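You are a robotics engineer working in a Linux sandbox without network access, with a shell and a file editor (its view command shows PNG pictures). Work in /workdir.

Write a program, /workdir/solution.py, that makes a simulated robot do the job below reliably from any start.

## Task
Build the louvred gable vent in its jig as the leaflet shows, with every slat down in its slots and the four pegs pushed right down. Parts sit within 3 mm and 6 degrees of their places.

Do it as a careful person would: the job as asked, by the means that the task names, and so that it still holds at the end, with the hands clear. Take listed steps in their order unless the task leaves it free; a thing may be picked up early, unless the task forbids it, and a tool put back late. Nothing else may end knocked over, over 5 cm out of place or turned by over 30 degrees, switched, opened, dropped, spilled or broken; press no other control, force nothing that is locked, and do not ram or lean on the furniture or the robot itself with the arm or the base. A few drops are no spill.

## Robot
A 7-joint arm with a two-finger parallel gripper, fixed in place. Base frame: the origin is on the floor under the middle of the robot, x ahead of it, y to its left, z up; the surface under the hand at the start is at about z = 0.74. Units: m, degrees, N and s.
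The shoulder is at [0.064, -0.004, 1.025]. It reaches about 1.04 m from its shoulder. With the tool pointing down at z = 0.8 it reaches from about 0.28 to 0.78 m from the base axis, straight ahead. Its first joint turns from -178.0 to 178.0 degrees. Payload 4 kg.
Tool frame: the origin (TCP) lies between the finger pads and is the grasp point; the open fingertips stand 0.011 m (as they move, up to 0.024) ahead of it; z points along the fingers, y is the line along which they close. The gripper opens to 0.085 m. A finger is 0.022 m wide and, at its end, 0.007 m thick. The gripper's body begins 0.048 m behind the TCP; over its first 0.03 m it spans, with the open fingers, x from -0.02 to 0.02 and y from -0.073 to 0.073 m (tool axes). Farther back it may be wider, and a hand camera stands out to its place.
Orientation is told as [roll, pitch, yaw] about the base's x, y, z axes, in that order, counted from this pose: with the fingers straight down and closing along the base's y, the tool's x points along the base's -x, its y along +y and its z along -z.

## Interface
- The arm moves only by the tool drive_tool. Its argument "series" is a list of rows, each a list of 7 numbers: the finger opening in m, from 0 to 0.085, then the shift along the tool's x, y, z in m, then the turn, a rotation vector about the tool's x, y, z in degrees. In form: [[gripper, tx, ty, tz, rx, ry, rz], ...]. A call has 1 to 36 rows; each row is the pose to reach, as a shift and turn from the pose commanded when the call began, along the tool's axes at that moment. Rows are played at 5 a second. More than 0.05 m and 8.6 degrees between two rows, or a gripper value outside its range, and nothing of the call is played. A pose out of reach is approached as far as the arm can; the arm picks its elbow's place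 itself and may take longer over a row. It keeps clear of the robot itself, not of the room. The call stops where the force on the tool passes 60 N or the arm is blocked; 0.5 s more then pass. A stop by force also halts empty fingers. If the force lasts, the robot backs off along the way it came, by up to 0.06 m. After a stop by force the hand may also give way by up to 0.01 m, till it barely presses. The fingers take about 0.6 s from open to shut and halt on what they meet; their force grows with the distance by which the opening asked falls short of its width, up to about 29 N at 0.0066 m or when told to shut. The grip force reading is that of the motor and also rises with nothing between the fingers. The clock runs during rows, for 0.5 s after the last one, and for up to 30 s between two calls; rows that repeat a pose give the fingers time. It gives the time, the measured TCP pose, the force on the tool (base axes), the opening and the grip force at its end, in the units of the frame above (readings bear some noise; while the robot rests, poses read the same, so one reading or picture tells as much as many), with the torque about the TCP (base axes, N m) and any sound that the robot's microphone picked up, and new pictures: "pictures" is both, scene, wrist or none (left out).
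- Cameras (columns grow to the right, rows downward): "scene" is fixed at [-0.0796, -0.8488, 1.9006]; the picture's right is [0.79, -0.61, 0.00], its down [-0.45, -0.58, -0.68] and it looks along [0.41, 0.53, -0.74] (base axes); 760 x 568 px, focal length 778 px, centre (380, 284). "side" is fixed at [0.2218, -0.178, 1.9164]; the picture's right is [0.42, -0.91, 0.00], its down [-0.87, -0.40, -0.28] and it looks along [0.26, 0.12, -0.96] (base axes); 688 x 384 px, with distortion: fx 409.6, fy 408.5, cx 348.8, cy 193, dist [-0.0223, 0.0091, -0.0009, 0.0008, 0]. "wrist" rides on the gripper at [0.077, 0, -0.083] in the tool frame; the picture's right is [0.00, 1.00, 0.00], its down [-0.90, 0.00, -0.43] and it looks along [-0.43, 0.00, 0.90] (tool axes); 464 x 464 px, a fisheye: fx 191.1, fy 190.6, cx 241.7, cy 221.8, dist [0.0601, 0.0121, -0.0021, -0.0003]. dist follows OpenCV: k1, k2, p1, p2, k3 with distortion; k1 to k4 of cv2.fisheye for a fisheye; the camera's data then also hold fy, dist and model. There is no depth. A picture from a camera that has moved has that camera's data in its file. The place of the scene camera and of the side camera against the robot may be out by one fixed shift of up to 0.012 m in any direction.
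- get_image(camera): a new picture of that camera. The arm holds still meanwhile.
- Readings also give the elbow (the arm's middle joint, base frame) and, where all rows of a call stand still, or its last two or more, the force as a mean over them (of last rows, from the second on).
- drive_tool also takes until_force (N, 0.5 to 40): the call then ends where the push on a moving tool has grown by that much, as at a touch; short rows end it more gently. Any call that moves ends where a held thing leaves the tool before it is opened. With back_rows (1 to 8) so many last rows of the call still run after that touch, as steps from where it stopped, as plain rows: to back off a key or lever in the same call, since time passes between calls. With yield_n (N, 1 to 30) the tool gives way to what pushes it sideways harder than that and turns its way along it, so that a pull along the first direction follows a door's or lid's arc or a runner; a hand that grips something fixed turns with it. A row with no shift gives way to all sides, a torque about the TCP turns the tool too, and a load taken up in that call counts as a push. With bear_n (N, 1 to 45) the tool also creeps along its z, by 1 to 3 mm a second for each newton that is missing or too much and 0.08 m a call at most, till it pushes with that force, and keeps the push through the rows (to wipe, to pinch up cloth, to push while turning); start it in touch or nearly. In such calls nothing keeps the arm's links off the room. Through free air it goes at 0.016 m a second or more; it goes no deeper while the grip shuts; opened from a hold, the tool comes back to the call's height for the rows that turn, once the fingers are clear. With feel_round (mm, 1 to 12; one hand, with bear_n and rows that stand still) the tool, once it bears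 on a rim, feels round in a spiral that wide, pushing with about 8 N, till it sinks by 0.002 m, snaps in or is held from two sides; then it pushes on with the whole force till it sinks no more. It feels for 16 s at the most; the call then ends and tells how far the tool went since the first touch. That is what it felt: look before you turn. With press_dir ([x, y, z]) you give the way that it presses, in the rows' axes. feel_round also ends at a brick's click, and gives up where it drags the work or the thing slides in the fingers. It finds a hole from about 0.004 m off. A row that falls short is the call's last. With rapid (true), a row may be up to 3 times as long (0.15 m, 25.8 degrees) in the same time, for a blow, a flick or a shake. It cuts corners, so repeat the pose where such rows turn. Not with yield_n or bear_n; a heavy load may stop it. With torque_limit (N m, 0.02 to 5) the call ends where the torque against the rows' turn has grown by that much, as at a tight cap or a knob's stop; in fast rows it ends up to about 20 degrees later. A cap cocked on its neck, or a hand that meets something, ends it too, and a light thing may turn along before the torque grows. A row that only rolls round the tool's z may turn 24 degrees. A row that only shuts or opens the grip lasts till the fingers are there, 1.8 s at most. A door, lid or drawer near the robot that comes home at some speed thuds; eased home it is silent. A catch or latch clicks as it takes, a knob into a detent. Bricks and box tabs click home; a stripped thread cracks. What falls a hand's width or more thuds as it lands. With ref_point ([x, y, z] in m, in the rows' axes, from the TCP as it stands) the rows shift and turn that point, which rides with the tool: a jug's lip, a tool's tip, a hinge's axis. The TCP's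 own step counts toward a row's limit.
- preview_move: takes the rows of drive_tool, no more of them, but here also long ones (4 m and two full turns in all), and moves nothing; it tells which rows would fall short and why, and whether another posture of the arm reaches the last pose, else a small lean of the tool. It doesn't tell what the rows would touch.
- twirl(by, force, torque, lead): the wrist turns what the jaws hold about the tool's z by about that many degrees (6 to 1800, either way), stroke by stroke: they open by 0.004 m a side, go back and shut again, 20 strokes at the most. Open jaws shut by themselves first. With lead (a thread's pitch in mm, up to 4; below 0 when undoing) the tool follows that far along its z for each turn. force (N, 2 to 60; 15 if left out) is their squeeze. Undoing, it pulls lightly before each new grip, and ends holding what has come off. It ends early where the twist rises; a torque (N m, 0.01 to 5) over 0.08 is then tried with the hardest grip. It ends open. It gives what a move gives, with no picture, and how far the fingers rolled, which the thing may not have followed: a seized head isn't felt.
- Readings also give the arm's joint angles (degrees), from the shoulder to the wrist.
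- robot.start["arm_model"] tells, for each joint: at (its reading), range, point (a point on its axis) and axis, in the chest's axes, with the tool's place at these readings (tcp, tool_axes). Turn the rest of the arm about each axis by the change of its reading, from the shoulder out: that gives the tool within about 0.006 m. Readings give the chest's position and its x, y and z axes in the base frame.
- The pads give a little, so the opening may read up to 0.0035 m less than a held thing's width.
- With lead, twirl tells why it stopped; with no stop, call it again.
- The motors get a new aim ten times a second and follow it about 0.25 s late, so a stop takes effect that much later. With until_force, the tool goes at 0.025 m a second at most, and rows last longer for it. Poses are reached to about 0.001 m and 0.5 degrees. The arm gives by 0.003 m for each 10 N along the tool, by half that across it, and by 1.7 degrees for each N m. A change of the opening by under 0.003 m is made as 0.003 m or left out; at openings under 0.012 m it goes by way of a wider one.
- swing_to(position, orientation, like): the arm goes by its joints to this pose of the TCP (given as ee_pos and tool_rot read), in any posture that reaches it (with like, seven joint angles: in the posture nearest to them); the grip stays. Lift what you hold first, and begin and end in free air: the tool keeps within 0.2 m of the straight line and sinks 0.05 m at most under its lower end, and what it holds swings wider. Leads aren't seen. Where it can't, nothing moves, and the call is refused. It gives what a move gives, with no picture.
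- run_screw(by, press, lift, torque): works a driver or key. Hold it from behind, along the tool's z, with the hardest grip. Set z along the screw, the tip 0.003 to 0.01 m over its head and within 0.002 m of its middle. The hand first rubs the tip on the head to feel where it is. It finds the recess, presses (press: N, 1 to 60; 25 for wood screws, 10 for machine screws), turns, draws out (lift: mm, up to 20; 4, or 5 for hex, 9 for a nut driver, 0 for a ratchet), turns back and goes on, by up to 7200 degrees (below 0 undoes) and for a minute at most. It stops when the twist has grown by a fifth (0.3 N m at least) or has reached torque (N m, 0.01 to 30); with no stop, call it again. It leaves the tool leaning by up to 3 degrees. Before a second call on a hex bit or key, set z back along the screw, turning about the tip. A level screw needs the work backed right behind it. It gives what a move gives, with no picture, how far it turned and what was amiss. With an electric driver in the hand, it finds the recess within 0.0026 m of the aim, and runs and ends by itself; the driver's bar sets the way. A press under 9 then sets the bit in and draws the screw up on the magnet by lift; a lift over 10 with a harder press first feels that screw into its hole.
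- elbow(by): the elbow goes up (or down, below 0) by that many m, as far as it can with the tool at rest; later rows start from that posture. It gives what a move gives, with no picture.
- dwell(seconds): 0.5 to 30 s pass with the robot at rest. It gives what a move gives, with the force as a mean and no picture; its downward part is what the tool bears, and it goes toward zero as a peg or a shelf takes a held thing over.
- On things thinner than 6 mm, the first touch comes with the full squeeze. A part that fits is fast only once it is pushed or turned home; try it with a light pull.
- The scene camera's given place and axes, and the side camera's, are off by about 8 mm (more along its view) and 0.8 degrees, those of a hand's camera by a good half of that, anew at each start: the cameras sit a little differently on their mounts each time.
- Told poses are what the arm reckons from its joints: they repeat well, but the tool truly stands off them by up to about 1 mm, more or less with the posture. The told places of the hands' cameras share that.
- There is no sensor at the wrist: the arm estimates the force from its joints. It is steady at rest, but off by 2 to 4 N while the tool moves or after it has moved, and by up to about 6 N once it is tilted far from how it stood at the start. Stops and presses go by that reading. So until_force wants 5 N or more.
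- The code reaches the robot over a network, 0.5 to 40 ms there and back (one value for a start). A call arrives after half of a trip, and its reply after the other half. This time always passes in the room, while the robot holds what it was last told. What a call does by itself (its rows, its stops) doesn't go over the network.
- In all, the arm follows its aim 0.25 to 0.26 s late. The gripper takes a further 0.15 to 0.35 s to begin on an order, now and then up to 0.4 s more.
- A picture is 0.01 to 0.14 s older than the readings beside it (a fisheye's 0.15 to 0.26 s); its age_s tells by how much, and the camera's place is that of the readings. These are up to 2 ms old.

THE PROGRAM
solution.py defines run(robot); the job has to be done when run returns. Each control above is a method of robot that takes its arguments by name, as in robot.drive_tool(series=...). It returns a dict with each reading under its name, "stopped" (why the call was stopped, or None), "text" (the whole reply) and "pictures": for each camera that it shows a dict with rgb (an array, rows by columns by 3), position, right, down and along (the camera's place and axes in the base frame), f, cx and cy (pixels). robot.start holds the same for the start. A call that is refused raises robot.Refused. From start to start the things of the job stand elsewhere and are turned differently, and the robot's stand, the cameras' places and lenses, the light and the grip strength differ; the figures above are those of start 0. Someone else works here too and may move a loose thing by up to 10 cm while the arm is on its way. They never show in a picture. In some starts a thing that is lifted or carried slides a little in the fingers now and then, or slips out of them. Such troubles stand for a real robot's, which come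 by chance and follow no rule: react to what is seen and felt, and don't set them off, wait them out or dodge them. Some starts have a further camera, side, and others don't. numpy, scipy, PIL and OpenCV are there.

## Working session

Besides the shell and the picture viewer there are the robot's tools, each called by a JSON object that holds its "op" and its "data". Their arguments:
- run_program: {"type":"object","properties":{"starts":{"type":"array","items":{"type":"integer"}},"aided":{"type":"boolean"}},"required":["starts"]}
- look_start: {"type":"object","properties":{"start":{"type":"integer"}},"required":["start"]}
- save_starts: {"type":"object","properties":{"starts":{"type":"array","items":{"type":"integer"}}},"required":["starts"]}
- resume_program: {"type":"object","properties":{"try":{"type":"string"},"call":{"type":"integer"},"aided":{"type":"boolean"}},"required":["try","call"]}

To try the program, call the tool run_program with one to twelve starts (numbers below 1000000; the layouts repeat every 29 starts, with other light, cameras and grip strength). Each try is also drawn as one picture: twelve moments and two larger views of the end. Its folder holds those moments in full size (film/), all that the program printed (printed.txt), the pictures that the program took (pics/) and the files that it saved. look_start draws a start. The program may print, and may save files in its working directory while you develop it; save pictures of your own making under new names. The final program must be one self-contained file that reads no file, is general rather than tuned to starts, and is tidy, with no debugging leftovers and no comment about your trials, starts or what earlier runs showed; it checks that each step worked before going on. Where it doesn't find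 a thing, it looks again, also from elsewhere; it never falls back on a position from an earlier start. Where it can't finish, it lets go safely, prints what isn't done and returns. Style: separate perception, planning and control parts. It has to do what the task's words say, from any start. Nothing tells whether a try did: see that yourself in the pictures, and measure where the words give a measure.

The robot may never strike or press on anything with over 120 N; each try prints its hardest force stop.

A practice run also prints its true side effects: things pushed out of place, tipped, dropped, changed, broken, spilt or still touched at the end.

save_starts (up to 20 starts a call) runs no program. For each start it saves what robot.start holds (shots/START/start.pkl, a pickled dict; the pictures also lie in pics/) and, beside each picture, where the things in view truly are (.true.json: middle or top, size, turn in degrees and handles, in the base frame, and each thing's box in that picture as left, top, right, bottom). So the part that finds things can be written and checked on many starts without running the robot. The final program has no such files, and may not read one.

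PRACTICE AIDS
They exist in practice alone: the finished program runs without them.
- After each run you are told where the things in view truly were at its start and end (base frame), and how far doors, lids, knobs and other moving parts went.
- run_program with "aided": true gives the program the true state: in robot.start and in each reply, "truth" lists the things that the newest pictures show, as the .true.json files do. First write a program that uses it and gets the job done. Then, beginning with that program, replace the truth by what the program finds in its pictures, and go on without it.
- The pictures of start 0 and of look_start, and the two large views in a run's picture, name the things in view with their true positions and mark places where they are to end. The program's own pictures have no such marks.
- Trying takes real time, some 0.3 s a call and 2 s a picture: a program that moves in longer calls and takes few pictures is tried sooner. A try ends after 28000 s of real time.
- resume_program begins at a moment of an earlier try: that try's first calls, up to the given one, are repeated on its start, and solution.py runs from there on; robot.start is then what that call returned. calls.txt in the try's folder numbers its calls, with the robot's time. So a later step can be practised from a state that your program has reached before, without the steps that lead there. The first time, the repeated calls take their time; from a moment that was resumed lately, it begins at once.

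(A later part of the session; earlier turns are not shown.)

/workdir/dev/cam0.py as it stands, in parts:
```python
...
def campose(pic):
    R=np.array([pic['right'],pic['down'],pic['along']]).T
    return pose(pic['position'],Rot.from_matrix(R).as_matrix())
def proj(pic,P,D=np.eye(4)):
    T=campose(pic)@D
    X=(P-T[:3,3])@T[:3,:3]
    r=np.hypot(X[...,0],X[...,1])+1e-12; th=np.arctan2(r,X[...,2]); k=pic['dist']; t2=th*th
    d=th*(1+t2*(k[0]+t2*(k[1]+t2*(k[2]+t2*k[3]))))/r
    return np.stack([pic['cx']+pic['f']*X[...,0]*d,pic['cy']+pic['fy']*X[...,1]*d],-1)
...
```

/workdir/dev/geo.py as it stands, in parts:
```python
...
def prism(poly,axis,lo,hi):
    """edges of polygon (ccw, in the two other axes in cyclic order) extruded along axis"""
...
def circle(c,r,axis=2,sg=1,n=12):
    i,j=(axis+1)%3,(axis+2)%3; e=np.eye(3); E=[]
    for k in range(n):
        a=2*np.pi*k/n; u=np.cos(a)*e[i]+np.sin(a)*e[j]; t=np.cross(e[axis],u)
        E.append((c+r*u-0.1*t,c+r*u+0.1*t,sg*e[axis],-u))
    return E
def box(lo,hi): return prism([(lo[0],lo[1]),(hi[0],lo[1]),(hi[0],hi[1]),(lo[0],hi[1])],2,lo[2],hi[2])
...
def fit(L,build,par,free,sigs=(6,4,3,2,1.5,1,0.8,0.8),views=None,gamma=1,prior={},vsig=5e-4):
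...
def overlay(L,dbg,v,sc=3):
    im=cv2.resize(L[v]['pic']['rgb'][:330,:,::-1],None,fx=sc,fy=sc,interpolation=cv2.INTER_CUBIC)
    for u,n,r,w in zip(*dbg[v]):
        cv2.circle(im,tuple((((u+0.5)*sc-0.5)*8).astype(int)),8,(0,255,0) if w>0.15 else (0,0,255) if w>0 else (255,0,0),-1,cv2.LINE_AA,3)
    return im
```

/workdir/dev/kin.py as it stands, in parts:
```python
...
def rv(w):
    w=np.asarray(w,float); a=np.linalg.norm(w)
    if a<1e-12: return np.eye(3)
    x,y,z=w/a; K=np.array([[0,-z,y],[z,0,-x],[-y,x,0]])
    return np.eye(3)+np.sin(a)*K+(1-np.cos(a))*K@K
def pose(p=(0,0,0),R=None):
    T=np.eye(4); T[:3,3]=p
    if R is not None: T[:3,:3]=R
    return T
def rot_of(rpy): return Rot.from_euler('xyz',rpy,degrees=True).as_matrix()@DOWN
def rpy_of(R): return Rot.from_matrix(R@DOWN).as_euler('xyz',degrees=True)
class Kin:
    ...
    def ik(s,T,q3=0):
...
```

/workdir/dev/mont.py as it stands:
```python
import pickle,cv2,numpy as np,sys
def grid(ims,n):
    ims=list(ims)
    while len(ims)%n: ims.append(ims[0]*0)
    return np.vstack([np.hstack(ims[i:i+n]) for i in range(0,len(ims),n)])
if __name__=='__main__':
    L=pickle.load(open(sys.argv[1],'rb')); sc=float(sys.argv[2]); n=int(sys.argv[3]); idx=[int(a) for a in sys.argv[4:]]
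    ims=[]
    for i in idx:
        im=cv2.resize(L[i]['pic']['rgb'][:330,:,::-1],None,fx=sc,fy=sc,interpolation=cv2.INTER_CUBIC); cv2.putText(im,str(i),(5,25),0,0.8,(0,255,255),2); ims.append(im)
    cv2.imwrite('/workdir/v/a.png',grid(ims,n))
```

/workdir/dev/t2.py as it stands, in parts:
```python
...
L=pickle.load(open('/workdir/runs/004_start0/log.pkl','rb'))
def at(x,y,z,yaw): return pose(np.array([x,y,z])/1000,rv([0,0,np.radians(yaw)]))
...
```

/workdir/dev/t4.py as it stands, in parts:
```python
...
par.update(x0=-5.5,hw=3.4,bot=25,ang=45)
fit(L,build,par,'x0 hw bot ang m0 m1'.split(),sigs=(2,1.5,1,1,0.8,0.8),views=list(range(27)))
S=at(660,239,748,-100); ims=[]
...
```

View /workdir/v/a.png

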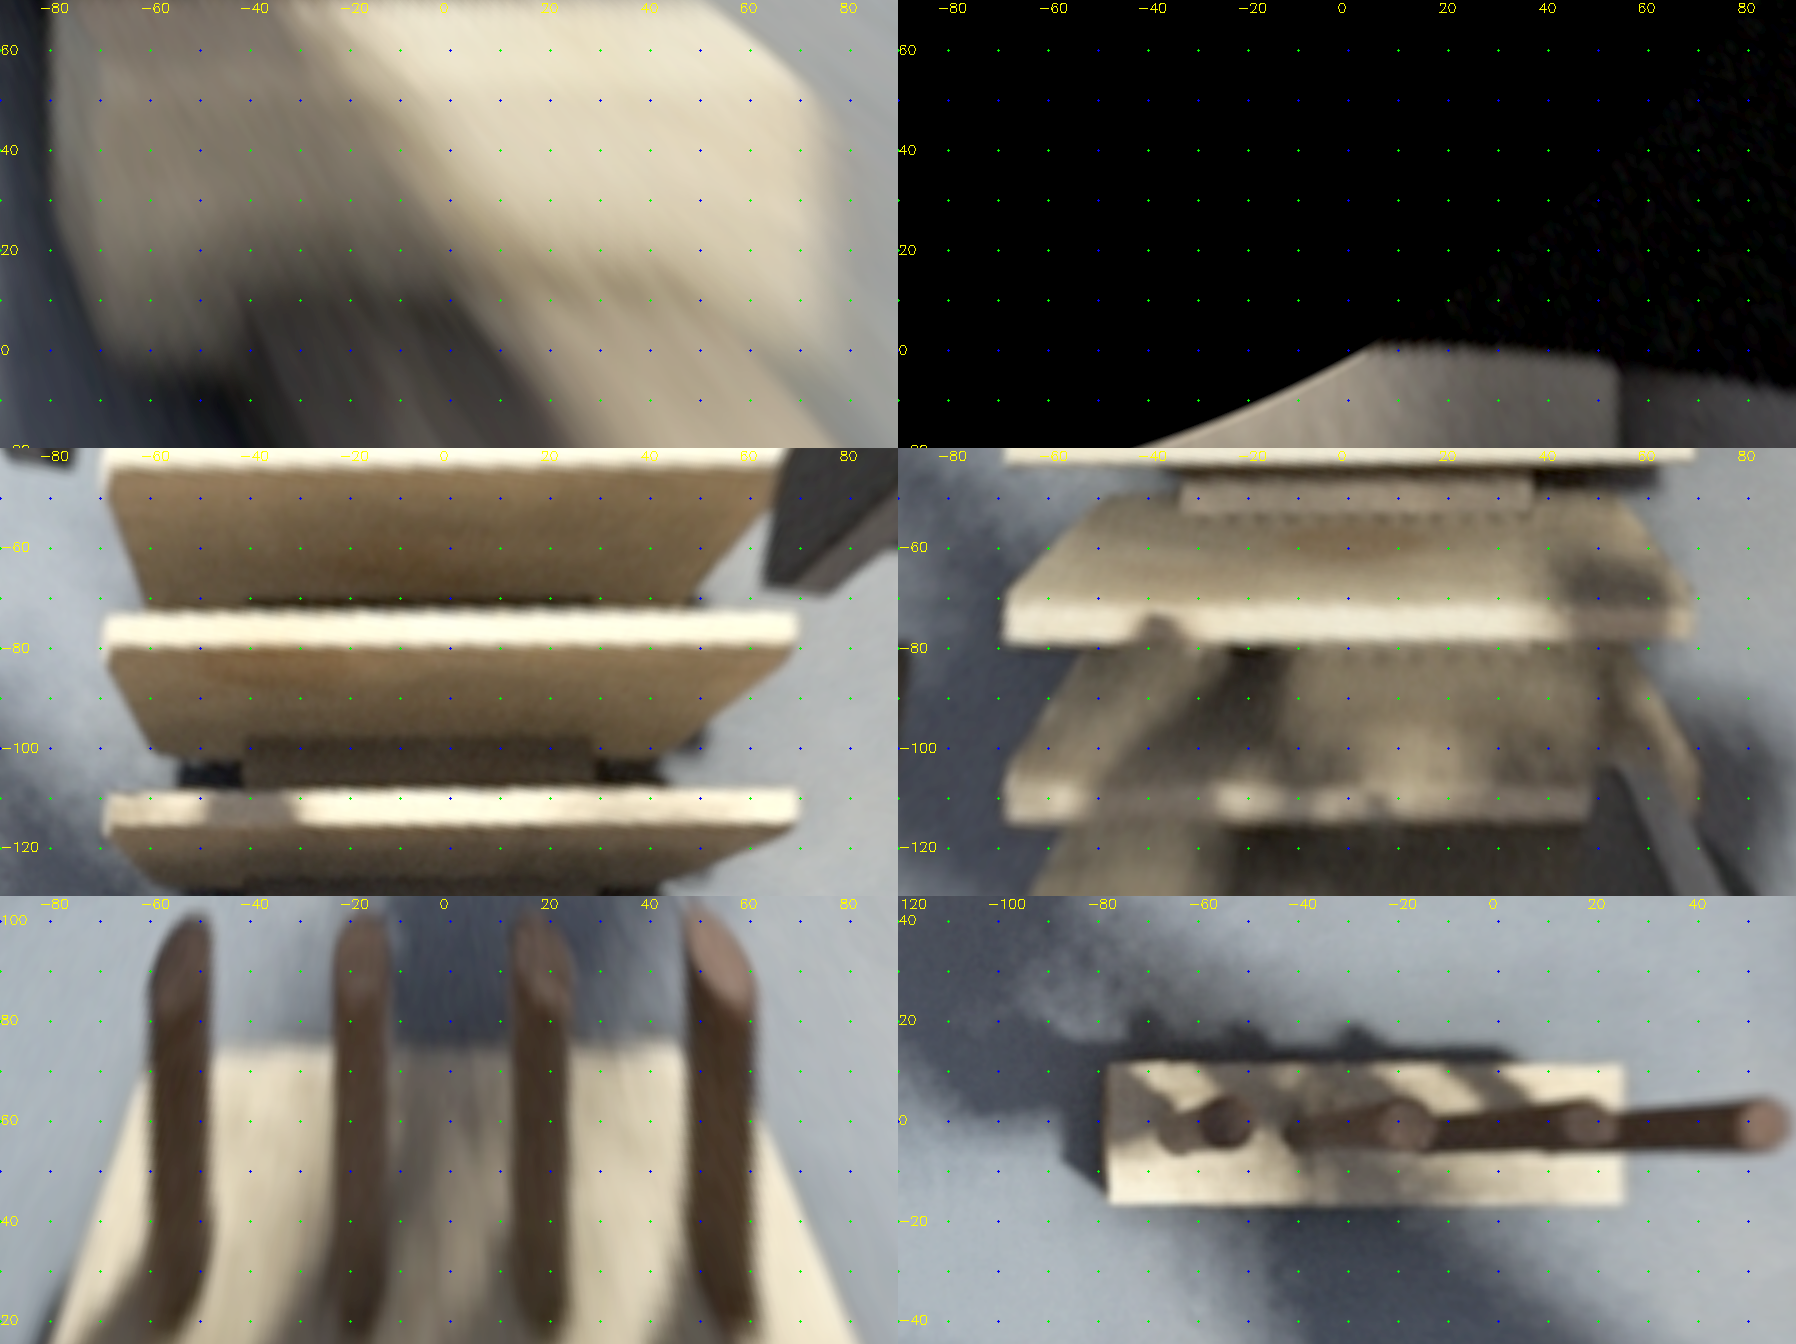

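```bash
cd /workdir; sed -i "s/p\['hw'\]/p['shw']/g; s/hw=3.4/shw=3.4/; s/x0 hw bot/x0 shw bot/" dev/t4.py; cat > dev/t5.py <<'E'
from t2 import *
par,off,D=pickle.load(open('/workdir/v/fit.pkl','rb'))
def build2(p):
    S=at(p['kx'],p['ky'],740,p['ka']); out=[]
    l,h,c,d,t=p['L'],p['Hh'],p['c'],p['d'],p['t']
    E=prism([(-l+c,0),(l-c,0),(l,d),(l,h-d),(l-c,h),(-l+c,h),(-l,h-d),(-l,d)],0,-t,t)
    for k in range(6): out.append((S@at(36*(k-2.5)+p[f'o{k}'],0,p['z0'],0),E,[((-t,-l+c,0),(t,l-c,h)),((-t,-l,d),(t,l,h-d))]))
    out.append((S,[e for e in box((-p['kl'],-p['kw'],0),(p['kl'],p['kw'],p['kh'])) if e[0][2]+e[1][2]>0],[((-p['kl'],-p['kw'],0),(p['kl'],p['kw'],p['kh']))]))
    out.append((at(p['gx'],p['gy'],740,p['ga']),[e for e in box((-p['gl'],-p['gw'],0),(p['gl'],p['gw'],p['gh'])) if e[0][2]+e[1][2]>0],[((-p['gl'],-p['gw'],0),(p['gl'],p['gw'],p['gh']))]))
    return out
par.update(kx=676,ky=327.5,ka=-100,L=72,Hh=56,c=3,d=3,t=3,z0=8,kl=107,kw=45,kh=26,gx=419,gy=328,ga=-93,gl=74,gw=20,gh=32,**{f'o{k}':0 for k in range(6)})
dbg,_,_=fit(L,build2,par,'kx ky ka L Hh c t kl kw kh gx gy ga gl gw gh o0 o1 o2 o3 o4 o5'.split(),sigs=(3,2,1.5,1,1,0.8,0.8),views=list(range(27,34)))
a=overlay(L,dbg,30)[100:800,200:1300]
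# fingers
from mont import grid
Tt=lambda l: pose(l['p'],rot_of(l['rot']))
print(np.mean([np.linalg.inv(Tt(l))@campose(l['pic']) for l in L],0).round(5))
mean=np.median([l['pic']['rgb'] for l in L],0).astype(np.uint8)
im=cv2.resize((255*(mean[230:464,:,::-1]/255.)**0.5).astype(np.uint8),None,fx=3,fy=3,interpolation=cv2.INTER_CUBIC)
l=L[0]
for s in(-1,1):
  for e in box((-11,s*42.5,-26.5),(11,s*49.5,11)):
    P=np.linspace(e[0],e[1],12)/1000; uv=proj(l['pic'],P@Tt(l)[:3,:3].T+l['p'],D)
    for u in uv: cv2.circle(im,tuple((((u-[0,230]+0.5)*3-0.5)*8).astype(int)),8,(0,255,0),-1,cv2.LINE_AA,3)
cv2.imwrite('/workdir/v/a.png',np.vstack([np.pad(a,((0,0),(0,im.shape[1]-a.shape[1]),(0,0))),im]))
E
cd dev; python3 t4.py; python3 t5.py
```

```text
n 26667 wrms 0.239 sumw 9732.0 off [0.14 0.13 0.17]
x0=-5.20(0.08) shw=4.01(0.04) bot=26.46(0.38) ang=45.25(0.20) m0=11.37(0.12) m1=25.12(0.21)
n 4802 wrms 0.305 sumw 1696.0 off [0.12 0.1  0.11]
kx=676.16(0.17) ky=327.17(0.20) ka=-100.25(0.04) L=71.71(0.14) Hh=55.10(0.19) c=2.66(0.41) t=3.52(0.03) kl=107.33(0.20) kw=45.20(0.14) kh=25.12(0.35) gx=418.63(0.18) gy=327.71(0.21) ga=-93.18(0.12) gl=74.56(0.19) gw=20.37(0.09) gh=31.32(0.29) o0=-0.24(0.22) o1=0.12(0.20) o2=0.28(0.19) o3=0.29(0.19) o4=0.31(0.19) o5=0.36(0.20)
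[[-9.9000e-04 -9.0249e-01 -4.3071e-01  7.6320e-02]
 [ 1.0000e+00 -9.0000e-04 -4.0000e-04 -3.2000e-04]
 [-2.0000e-05 -4.3071e-01  9.0249e-01 -8.3850e-02]
 [ 0.0000e+00  0.0000e+00  0.0000e+00  1.0000e+00]]
```

View /workdir/v/a.png

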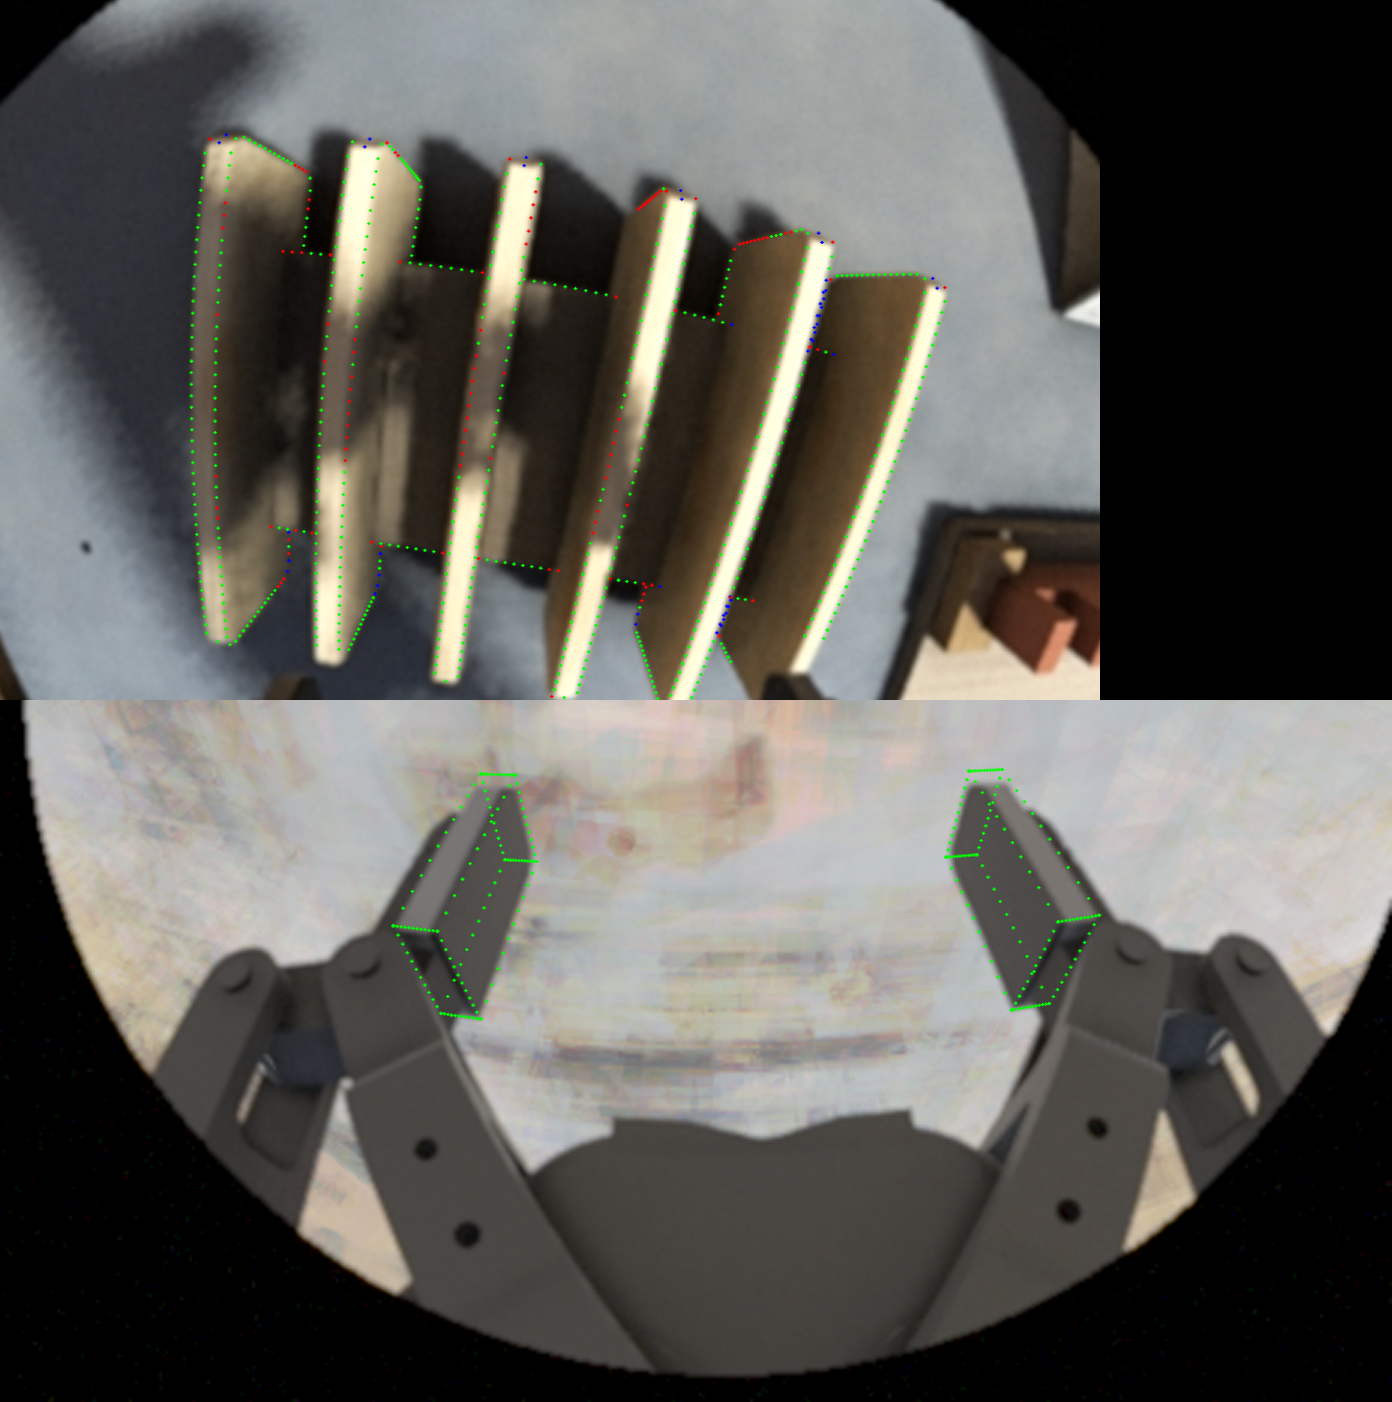

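```bash
cd /workdir; cat > dev/t6.py <<'E'
from cam0 import *
np.set_printoptions(suppress=True,precision=2,linewidth=150)
L=pickle.load(open('/workdir/runs/004_start0/log.pkl','rb'))
N=Rot.from_matrix(np.array([[0,1,0],[-0.9025,0,-0.4307],[-0.4307,0,0.9025]]).T).as_matrix()
def show(ms):
    a=np.array([np.r_[m[:3,3]*1000,Rot.from_matrix(m[:3,:3]@N.T).as_rotvec(degrees=True)] for m in ms]); print(a.mean(0),a.std(0))
show([np.linalg.inv(pose(l['p'],rot_of(l['rot'])))@campose(l['pic']) for l in L])
S=[pickle.load(open(f'/workdir/shots/{s}/start.pkl','rb')) for s in range(29)]
show([np.linalg.inv(pose(l['ee_pos'],rot_of(l['tool_rot'])))@campose(l['pictures']['wrist']) for l in S])
print({(l['pictures']['wrist']['cx'],l['pictures']['wrist']['cy'],l['pictures']['wrist']['fy'],tuple(l['pictures']['wrist']['dist'])) for l in S})
E
cd dev; python3 t6.py; cd ..; cat > solution.py <<'E'
import sys,pickle,time; sys.path.insert(0,'/workdir/dev')
from cam0 import *
np.set_printoptions(suppress=True,precision=2,linewidth=150)
def run(robot):
    K=Kin(robot.start); log=[]
    R=rot_of((0,-20,-90)); p=np.array([0.46,-0.03,0.9]); q,e=K.ik(pose(p,R))
    r=robot.swing_to(position=[float(x) for x in p],orientation=[float(x) for x in rpy_of(R)],like=[float(x) for x in q])
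    st=dict(p=p,R=R)
    def show(tag,r):
        print(tag,(np.array(r['ee_pos'])-st['p'])*1000,Rot.from_matrix(rot_of(r['tool_rot'])@st['R'].T).as_rotvec(degrees=True),r['force'],r['ft_torque'],r['clock'],r['stopped'])
    def mv(d,yaw=0,n=1,hold=0):
        d=np.array(d)/1000; a=st['R'].T@d; w=st['R'].T@[0,0,yaw]
        rows=[[0.085,*(a*k/n),*(w*k/n)] for k in range(1,n+1)]; rows+=[rows[-1]]*hold
        r=robot.drive_tool(series=[[float(x) for x in z] for z in rows]); st['p']=st['p']+d; st['R']=rv([0,0,np.radians(yaw)])@st['R']; show(f'{d*1000} {yaw}',r)
    show('swing',r); mv((0,0,0)); mv((0,0,0),hold=4)
    mv((0,0,-30),n=3); mv((0,0,0),hold=4)
    for k in range(3): mv((0,0,-2))
    for k in range(4): mv((0.2,0,0))
    for k in range(4): mv((-0.2,0,0))
    for k in range(4): mv((0,0.2,0))
    for k in range(4): mv((0,0,0),yaw=0.1)
    for k in range(4): mv((0,0,0),yaw=-0.1)
    mv((0,0,-10),n=5); mv((0,0,10),n=5); mv((0,0,-10),n=5);mv((0,0,0),hold=10)
E
```

```text
[ 76.32  -0.32 -83.85  -0.    -0.     0.06] [0.15 0.15 0.13 0.08 0.06 0.03]
[ 76.34  -0.28 -83.82   0.     0.03   0.01] [0.17 0.19 0.22 0.05 0.07 0.05]
{(241.7, 221.8, 190.6, (np.float64(0.0601), np.float64(0.0121), np.float64(-0.0021), np.float64(-0.0003)))}
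```

{"op": "run_program", "data": {"starts": [0], "aided": true}}

```text
start 0: the program ran to its end; ended at 33 s after 32 calls; force stops 0; side effects: none; picture: runs/005_start0/film.png
truly, at the start (base frame, m): front jamb middle [0.36, -0.07, 0.765], turned -104.0 degrees; louvre slat middle [0.692, 0.416, 0.776], turned -100.0 degrees; louvre slat middle [0.686, 0.381, 0.776], turned -100.0 degrees; louvre slat middle [0.68, 0.345, 0.776], turned -100.0 degrees; louvre slat middle [0.673, 0.31, 0.776], turned -100.0 degrees; louvre slat middle [0.667, 0.274, 0.776], turned -100.0 degrees; louvre slat middle [0.66, 0.239, 0.776], turned -100.0 degrees; notched rail middle [0.507, -0.278, 0.765], turned 179.0 degrees; notched rail middle [0.49, -0.325, 0.765], turned 0.0 degrees; cover strip middle [0.595, -0.378, 0.747], turned -178.0 degrees; cover strip middle [0.543, -0.486, 0.747], turned 0.0 degrees; tall peg middle [0.422, 0.382, 0.79], turned -93.0 degrees; tall peg middle [0.42, 0.346, 0.79], turned -93.0 degrees; tall peg middle [0.418, 0.31, 0.79], turned -93.0 degrees; tall peg middle [0.416, 0.274, 0.79], turned -93.0 degrees; narrow peg block middle [0.419, 0.328, 0.756], turned -93.0 degrees
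truly, at the end (base frame, m): front jamb middle [0.36, -0.07, 0.765], turned -104.0 degrees; louvre slat middle [0.692, 0.416, 0.776], turned -100.0 degrees; louvre slat middle [0.686, 0.381, 0.776], turned -100.0 degrees; louvre slat middle [0.68, 0.345, 0.776], turned -100.0 degrees; louvre slat middle [0.673, 0.31, 0.776], turned -100.0 degrees; louvre slat middle [0.667, 0.274, 0.776], turned -100.0 degrees; louvre slat middle [0.66, 0.239, 0.776], turned -100.0 degrees; notched rail middle [0.507, -0.278, 0.765], turned 179.0 degrees; notched rail middle [0.49, -0.325, 0.765], turned 0.0 degrees; cover strip middle [0.595, -0.378, 0.747], turned -178.0 degrees; cover strip middle [0.543, -0.486, 0.747], turned 0.0 degrees; tall peg middle [0.422, 0.382, 0.79], turned -93.0 degrees; tall peg middle [0.42, 0.346, 0.79], turned -93.0 degrees; tall peg middle [0.418, 0.31, 0.79], turned -93.0 degrees; tall peg middle [0.416, 0.274, 0.79], turned -93.0 degrees; back jamb middle [0.612, -0.03, 0.777], turned -90.0 degrees
0.1 0.  0.2] [-0.2, 0.9, 2.7] [0.11, -0.18, -0.19] 10.7 None
[ 0.  0. -2.] 0 [0.  0.  0.2] [0.1 0.  0.2] [-0.2, 1.0, 1.6] [0.1, -0.15, 0.01] 11.4 None
[0.2 0.  0. ] 0 [-0.3  0.   0.2] [ 0.1  -0.09  0.23] [-0.3, 1.1, 1.8] [0.1, -0.14, 0.03] 12.1 None
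[0.2 0.  0. ] 0 [-0.5  0.   0.2] [ 0.1  -0.09  0.23] [-0.2, 1.0, 1.6] [0.1, -0.13, 0.02] 12.8 None
[0.2 0.  0. ] 0 [-0.7  0.   0.2] [ 0.1  -0.09  0.23] [-0.3, 1.2, 1.6] [0.08, -0.15, 0.02] 13.5 None
[0.2 0.  0. ] 0 [ 0.1  0.4 -0.2] [0.1 0.  0.2] [-2.3, 0.8, 2.2] [0.2, -0.37, -0.06] 14.2 None
[-0.2  0.   0. ] 0 [0.3 0.4 0.1] [ 0.1  -0.09  0.23] [-2.0, 0.8, 2.3] [0.23, -0.38, -0.05] 15.0 None
[-0.2  0.   0. ] 0 [0.5 0.4 0.1] [ 0.1  -0.09  0.23] [-2.0, 0.6, 2.3] [0.25, -0.37, -0.05] 15.7 None
[-0.2  0.   0. ] 0 [0.7 0.4 0.1] [ 0.1  -0.09  0.23] [-2.0, 0.6, 2.3] [0.25, -0.38, -0.03] 16.4 None
[-0.2  0.   0. ] 0 [-0.9 -0.2 -0.1] [0.1 0.  0.2] [-0.4, 1.0, 2.9] [0.02, -0.14, -0.16] 17.1 None
[0.  0.2 0. ] 0 [-0.3 -0.1 -0.3] [ 0.1  -0.09  0.23] [-0.1, 0.9, 2.3] [0.01, -0.13, -0.18] 17.9 None
[0.  0.2 0. ] 0 [-0.4 -0.3 -0.3] [0.1 0.  0.2] [0.0, 0.8, 2.3] [0.01, -0.12, -0.18] 18.6 None
[0.  0.2 0. ] 0 [0.6 0.3 0.1] [ 0.1  -0.09  0.23] [-0.3, -0.1, 1.1] [0.16, -0.1, -0.09] 19.3 None
[0.  0.2 0. ] 0 [ 0.4  0.  -0.1] [0.1 0.  0.2] [-0.4, 0.0, 1.2] [0.14, -0.12, -0.09] 20.0 None
[0. 0. 0.] 0.1 [0.5 0.  0. ] [ 0.1  -0.09  0.13] [-0.2, 0.0, 1.1] [0.15, -0.1, -0.1] 20.7 None
[0. 0. 0.] 0.1 [0.5 0.  0. ] [ 0.1  -0.09  0.03] [-0.3, 0.1, 1.2] [0.14, -0.1, -0.1] 21.4 None
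[0. 0. 0.] 0.1 [0.5 0.  0. ] [ 0.1  -0.09 -0.07] [-0.3, 0.0, 1.2] [0.15, -0.1, -0.09] 22.2 None
[0. 0. 0.] 0.1 [0.5 0.  0. ] [ 0.1  -0.09 -0.17] [-0.2, 0.0, 1.1] [0.15, -0.11, -0.09] 22.9 None
[0. 0. 0.] -0.1 [0.5 0.  0. ] [ 0.1  -0.09 -0.07] [-0.3, 0.0, 1.2] [0.17, -0.11, -0.09] 23.6 None
[0. 0. 0.] -0.1 [0.5 0.  0. ] [ 0.1  -0.09  0.03] [-0.3, 0.0, 1.2] [0.16, -0.12, -0.09] 24.3 None
[0. 0. 0.] -0.1 [0.5 0.  0. ] [ 0.1  -0.09  0.13] [-0.3, 0.0, 1.1] [0.16, -0.11, -0.11] 25.1 None
[0. 0. 0.] -0.1 [0.5 0.  0. ] [ 0.1  -0.09  0.23] [-0.3, -0.1, 1.1] [0.16, -0.09, -0.1] 25.8 None
[  0.   0. -10.] 0 [ 0.2  0.4 -0.3] [0.1 0.  0.2] [-0.4, -0.4, 3.1] [0.43, -0.21, 0.13] 27.3 None
[ 0.  0. 10.] 0 [-0.5  0.5  0. ] [ 0.1  -0.09  0.23] [-0.4, -0.2, 1.9] [0.17, -0.22, -0.11] 28.8 None
[  0.   0. -10.] 0 [-0.8 -0.2  0.2] [0.1 0.  0.2] [-0.9, -0.1, 0.7] [0.25, -0.11, 0.01] 30.3 None
[0. 0. 0.] 0 [-0.7 -0.1  0.4] [ 0.1  -0.09  0.23] [-0.8, 0.0, 0.9] [0.23, -0.1, 0.0] 33.0 None
```

```bash
cd /workdir; head -16 runs/005*/printed.txt
```

```text
swing [ 0.2 -0.4  0. ] [ 0.1  -0.09  0.13] [-0.8, -0.1, 1.2] [0.22, -0.27, -0.14] 4.3 None
[0. 0. 0.] 0 [ 0.2 -0.1 -0.1] [ 0.1  -0.09  0.23] [-0.6, 0.1, 1.4] [0.2, -0.25, -0.15] 5.0 None
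[0. 0. 0.] 0 [ 0.3 -0.1  0. ] [ 0.1  -0.09  0.23] [-0.7, -0.1, 1.4] [0.21, -0.25, -0.14] 6.6 None
[  0.   0. -30.] 0 [-0.4  0.  -0.5] [0.1 0.  0.2] [-0.4, 0.2, 2.9] [0.15, -0.14, 0.04] 7.7 None
[0. 0. 0.] 0 [-0.3 -0.2  0. ] [ 0.1  -0.09  0.23] [-0.3, 0.1, 3.1] [0.18, -0.11, 0.04] 9.2 None
[ 0.  0. -2.] 0 [-0.4 -0.2 -0.4] [0.1 0.  0.2] [-0.2, 0.4, 3.0] [0.21, -0.14, -0.13] 9.9 None
[ 0.  0. -2.] 0 [-0.2 -0.1  0. ] [0.1 0.  0.2] [-0.2, 0.9, 2.7] [0.11, -0.18, -0.19] 10.7 None
[ 0.  0. -2.] 0 [0.  0.  0.2] [0.1 0.  0.2] [-0.2, 1.0, 1.6] [0.1, -0.15, 0.01] 11.4 None
[0.2 0.  0. ] 0 [-0.3  0.   0.2] [ 0.1  -0.09  0.23] [-0.3, 1.1, 1.8] [0.1, -0.14, 0.03] 12.1 None
[0.2 0.  0. ] 0 [-0.5  0.   0.2] [ 0.1  -0.09  0.23] [-0.2, 1.0, 1.6] [0.1, -0.13, 0.02] 12.8 None
[0.2 0.  0. ] 0 [-0.7  0.   0.2] [ 0.1  -0.09  0.23] [-0.3, 1.2, 1.6] [0.08, -0.15, 0.02] 13.5 None
[0.2 0.  0. ] 0 [ 0.1  0.4 -0.2] [0.1 0.  0.2] [-2.3, 0.8, 2.2] [0.2, -0.37, -0.06] 14.2 None
[-0.2  0.   0. ] 0 [0.3 0.4 0.1] [ 0.1  -0.09  0.23] [-2.0, 0.8, 2.3] [0.23, -0.38, -0.05] 15.0 None
[-0.2  0.   0. ] 0 [0.5 0.4 0.1] [ 0.1  -0.09  0.23] [-2.0, 0.6, 2.3] [0.25, -0.37, -0.05] 15.7 None
[-0.2  0.   0. ] 0 [0.7 0.4 0.1] [ 0.1  -0.09  0.23] [-2.0, 0.6, 2.3] [0.25, -0.38, -0.03] 16.4 None
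[-0.2  0.   0. ] 0 [-0.9 -0.2 -0.1] [0.1 0.  0.2] [-0.4, 1.0, 2.9] [0.02, -0.14, -0.16] 17.1 None
```

```bash
cd /workdir/dev; cat > t7.py <<'E'
exec(open('t4.py').read().split("par.update")[0])
par.update(x0=-5.3,shw=4,bot=26.3,ang=45,m1=28.5,z=740,hz=11.6)
for g in (1,1.5,2.2):
    print(g); fit(L,build,par,[k for k in par if k not in('jh','z','ang')],sigs=(1.5,1,0.8,0.8),views=list(range(27)),gamma=g)
E
python3 t7.py | sed 's/([0-9.]*)//g; s/ fx=.*jl=/ jl=/'
```

```text
1
n 26682 wrms 0.239 sumw 9756.0 off [0.14 0.14 0.17]
hx=-3.03 hy=-0.05 hz=11.54 hrx=-0.03 hry=0.26 hrz=0.33 x=534.79 y=-30.15 yaw=-89.97 Y=76.97 bx=-0.22 by=0.16 jl=163.89 jw=12.07 n0=127.71 n1=152.31 nz=24.84 m0=11.36 m1=27.31 pitch=37.99 dep=7.91 jhole=139.97 jr=5.86 rl=100.47 rw=12.14 rn0=64.31 rn1=89.34 rnz=25.66 rhole=77.09 rr=6.16 sl=157.99 sw=16.07 sh=14.97 shole=140.04 sr=6.11 bl=181.85 bw=105.93 p0=153.12 p1=164.48 p2=179.96 pwi=12.52 pwo=24.86 ph=25.64 x0=-5.19 shw=4.00 bot=26.49
1.5
n 26735 wrms 0.196 sumw 9621.0 off [0.14 0.15 0.18]
hx=-3.02 hy=-0.06 hz=11.61 hrx=-0.02 hry=0.25 hrz=0.33 x=534.79 y=-30.20 yaw=-89.98 Y=76.99 bx=-0.24 by=0.03 jl=163.94 jw=12.05 n0=127.63 n1=152.33 nz=24.84 m0=11.11 m1=26.66 pitch=37.98 dep=8.07 jhole=139.93 jr=6.15 rl=100.56 rw=11.96 rn0=64.24 rn1=89.48 rnz=25.78 rhole=77.03 rr=6.46 sl=157.81 sw=15.89 sh=15.04 shole=139.94 sr=6.46 bl=181.69 bw=105.78 p0=153.18 p1=164.65 p2=179.78 pwi=12.70 pwo=24.79 ph=25.71 x0=-5.24 shw=4.25 bot=26.86
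2.2
n 26822 wrms 0.183 sumw 8706.0 off [0.14 0.15 0.18]
hx=-3.00 hy=-0.11 hz=11.67 hrx=-0.03 hry=0.25 hrz=0.32 x=534.67 y=-30.23 yaw=-89.98 Y=76.94 bx=-0.26 by=0.09 jl=164.01 jw=12.03 n0=127.55 n1=152.36 nz=24.89 m0=10.86 m1=26.76 pitch=37.97 dep=8.26 jhole=139.88 jr=6.45 rl=100.62 rw=11.77 rn0=64.10 rn1=89.82 rnz=26.04 rhole=77.00 rr=6.71 sl=157.63 sw=15.70 sh=15.06 shole=139.88 sr=6.75 bl=181.51 bw=105.49 p0=153.26 p1=164.82 p2=179.59 pwi=12.89 pwo=24.68 ph=25.76 x0=-5.27 shw=4.53 bot=27.11
```

```bash
cd /workdir/dev; cat > t8.py <<'E'
from cam0 import *
import sys; sys.path.insert(0,'..')
np.set_printoptions(suppress=True,precision=3,linewidth=150)
d=pickle.load(open('/workdir/shots/0/start.pkl','rb'))['pictures']
def ray(p,u,v):
    x=np.array([(u-p['cx'])/p['f'],(v-p['cy'])/p['f'],1]); r=campose(p)[:3,:3]@x; return p['position'],r/np.linalg.norm(r)
def tri(a,b):
    A=0;B=0
    for o,r in (ray(d['scene'],*a),ray(d['side'],*b)): M=np.eye(3)-np.outer(r,r); A=A+M; B=B+M@o
    return np.linalg.solve(A,B)
for a,b in (((462,89),(345,26)),((628,194),(502,52)),((404,217),(328,137)),((547,331),(470,168))): print(tri(a,b))
o,r=ray(d['scene'],611,285); print(o+r*(0.74-o[2])/r[2])
# side views rectified on the table plane
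from mont import grid
ims=[]
for s in range(1,29,2):
    p=pickle.load(open(f'/workdir/shots/{s}/start.pkl','rb'))['pictures']['side']
    xs,ys=np.meshgrid(np.arange(1.0,-0.9,-0.004),np.arange(1.3,-0.1,-0.004)); P=np.stack([ys,xs,xs*0+0.75],-1)
    T=campose(p); X=(P-T[:3,3])@T[:3,:3]
    uv=np.stack([p['cx']+p['f']*X[...,0]/X[...,2],p['cy']+p['f']*X[...,1]/X[...,2]],-1).astype(np.float32)
    im=cv2.remap(p['rgb'][:,:,::-1].copy(),uv[...,0],uv[...,1],cv2.INTER_LINEAR); cv2.putText(im,str(s),(5,25),0,0.8,(0,255,255),2); ims.append(im)
cv2.imwrite('/workdir/v/a.png',grid(ims[:12],4))
E
python3 t8.py
```

```text
[0.898 0.141 0.987]
[ 0.989 -0.262  0.953]
[0.678 0.081 0.793]
[ 0.732 -0.324  0.786]
[ 0.941 -0.296  0.74 ]
```

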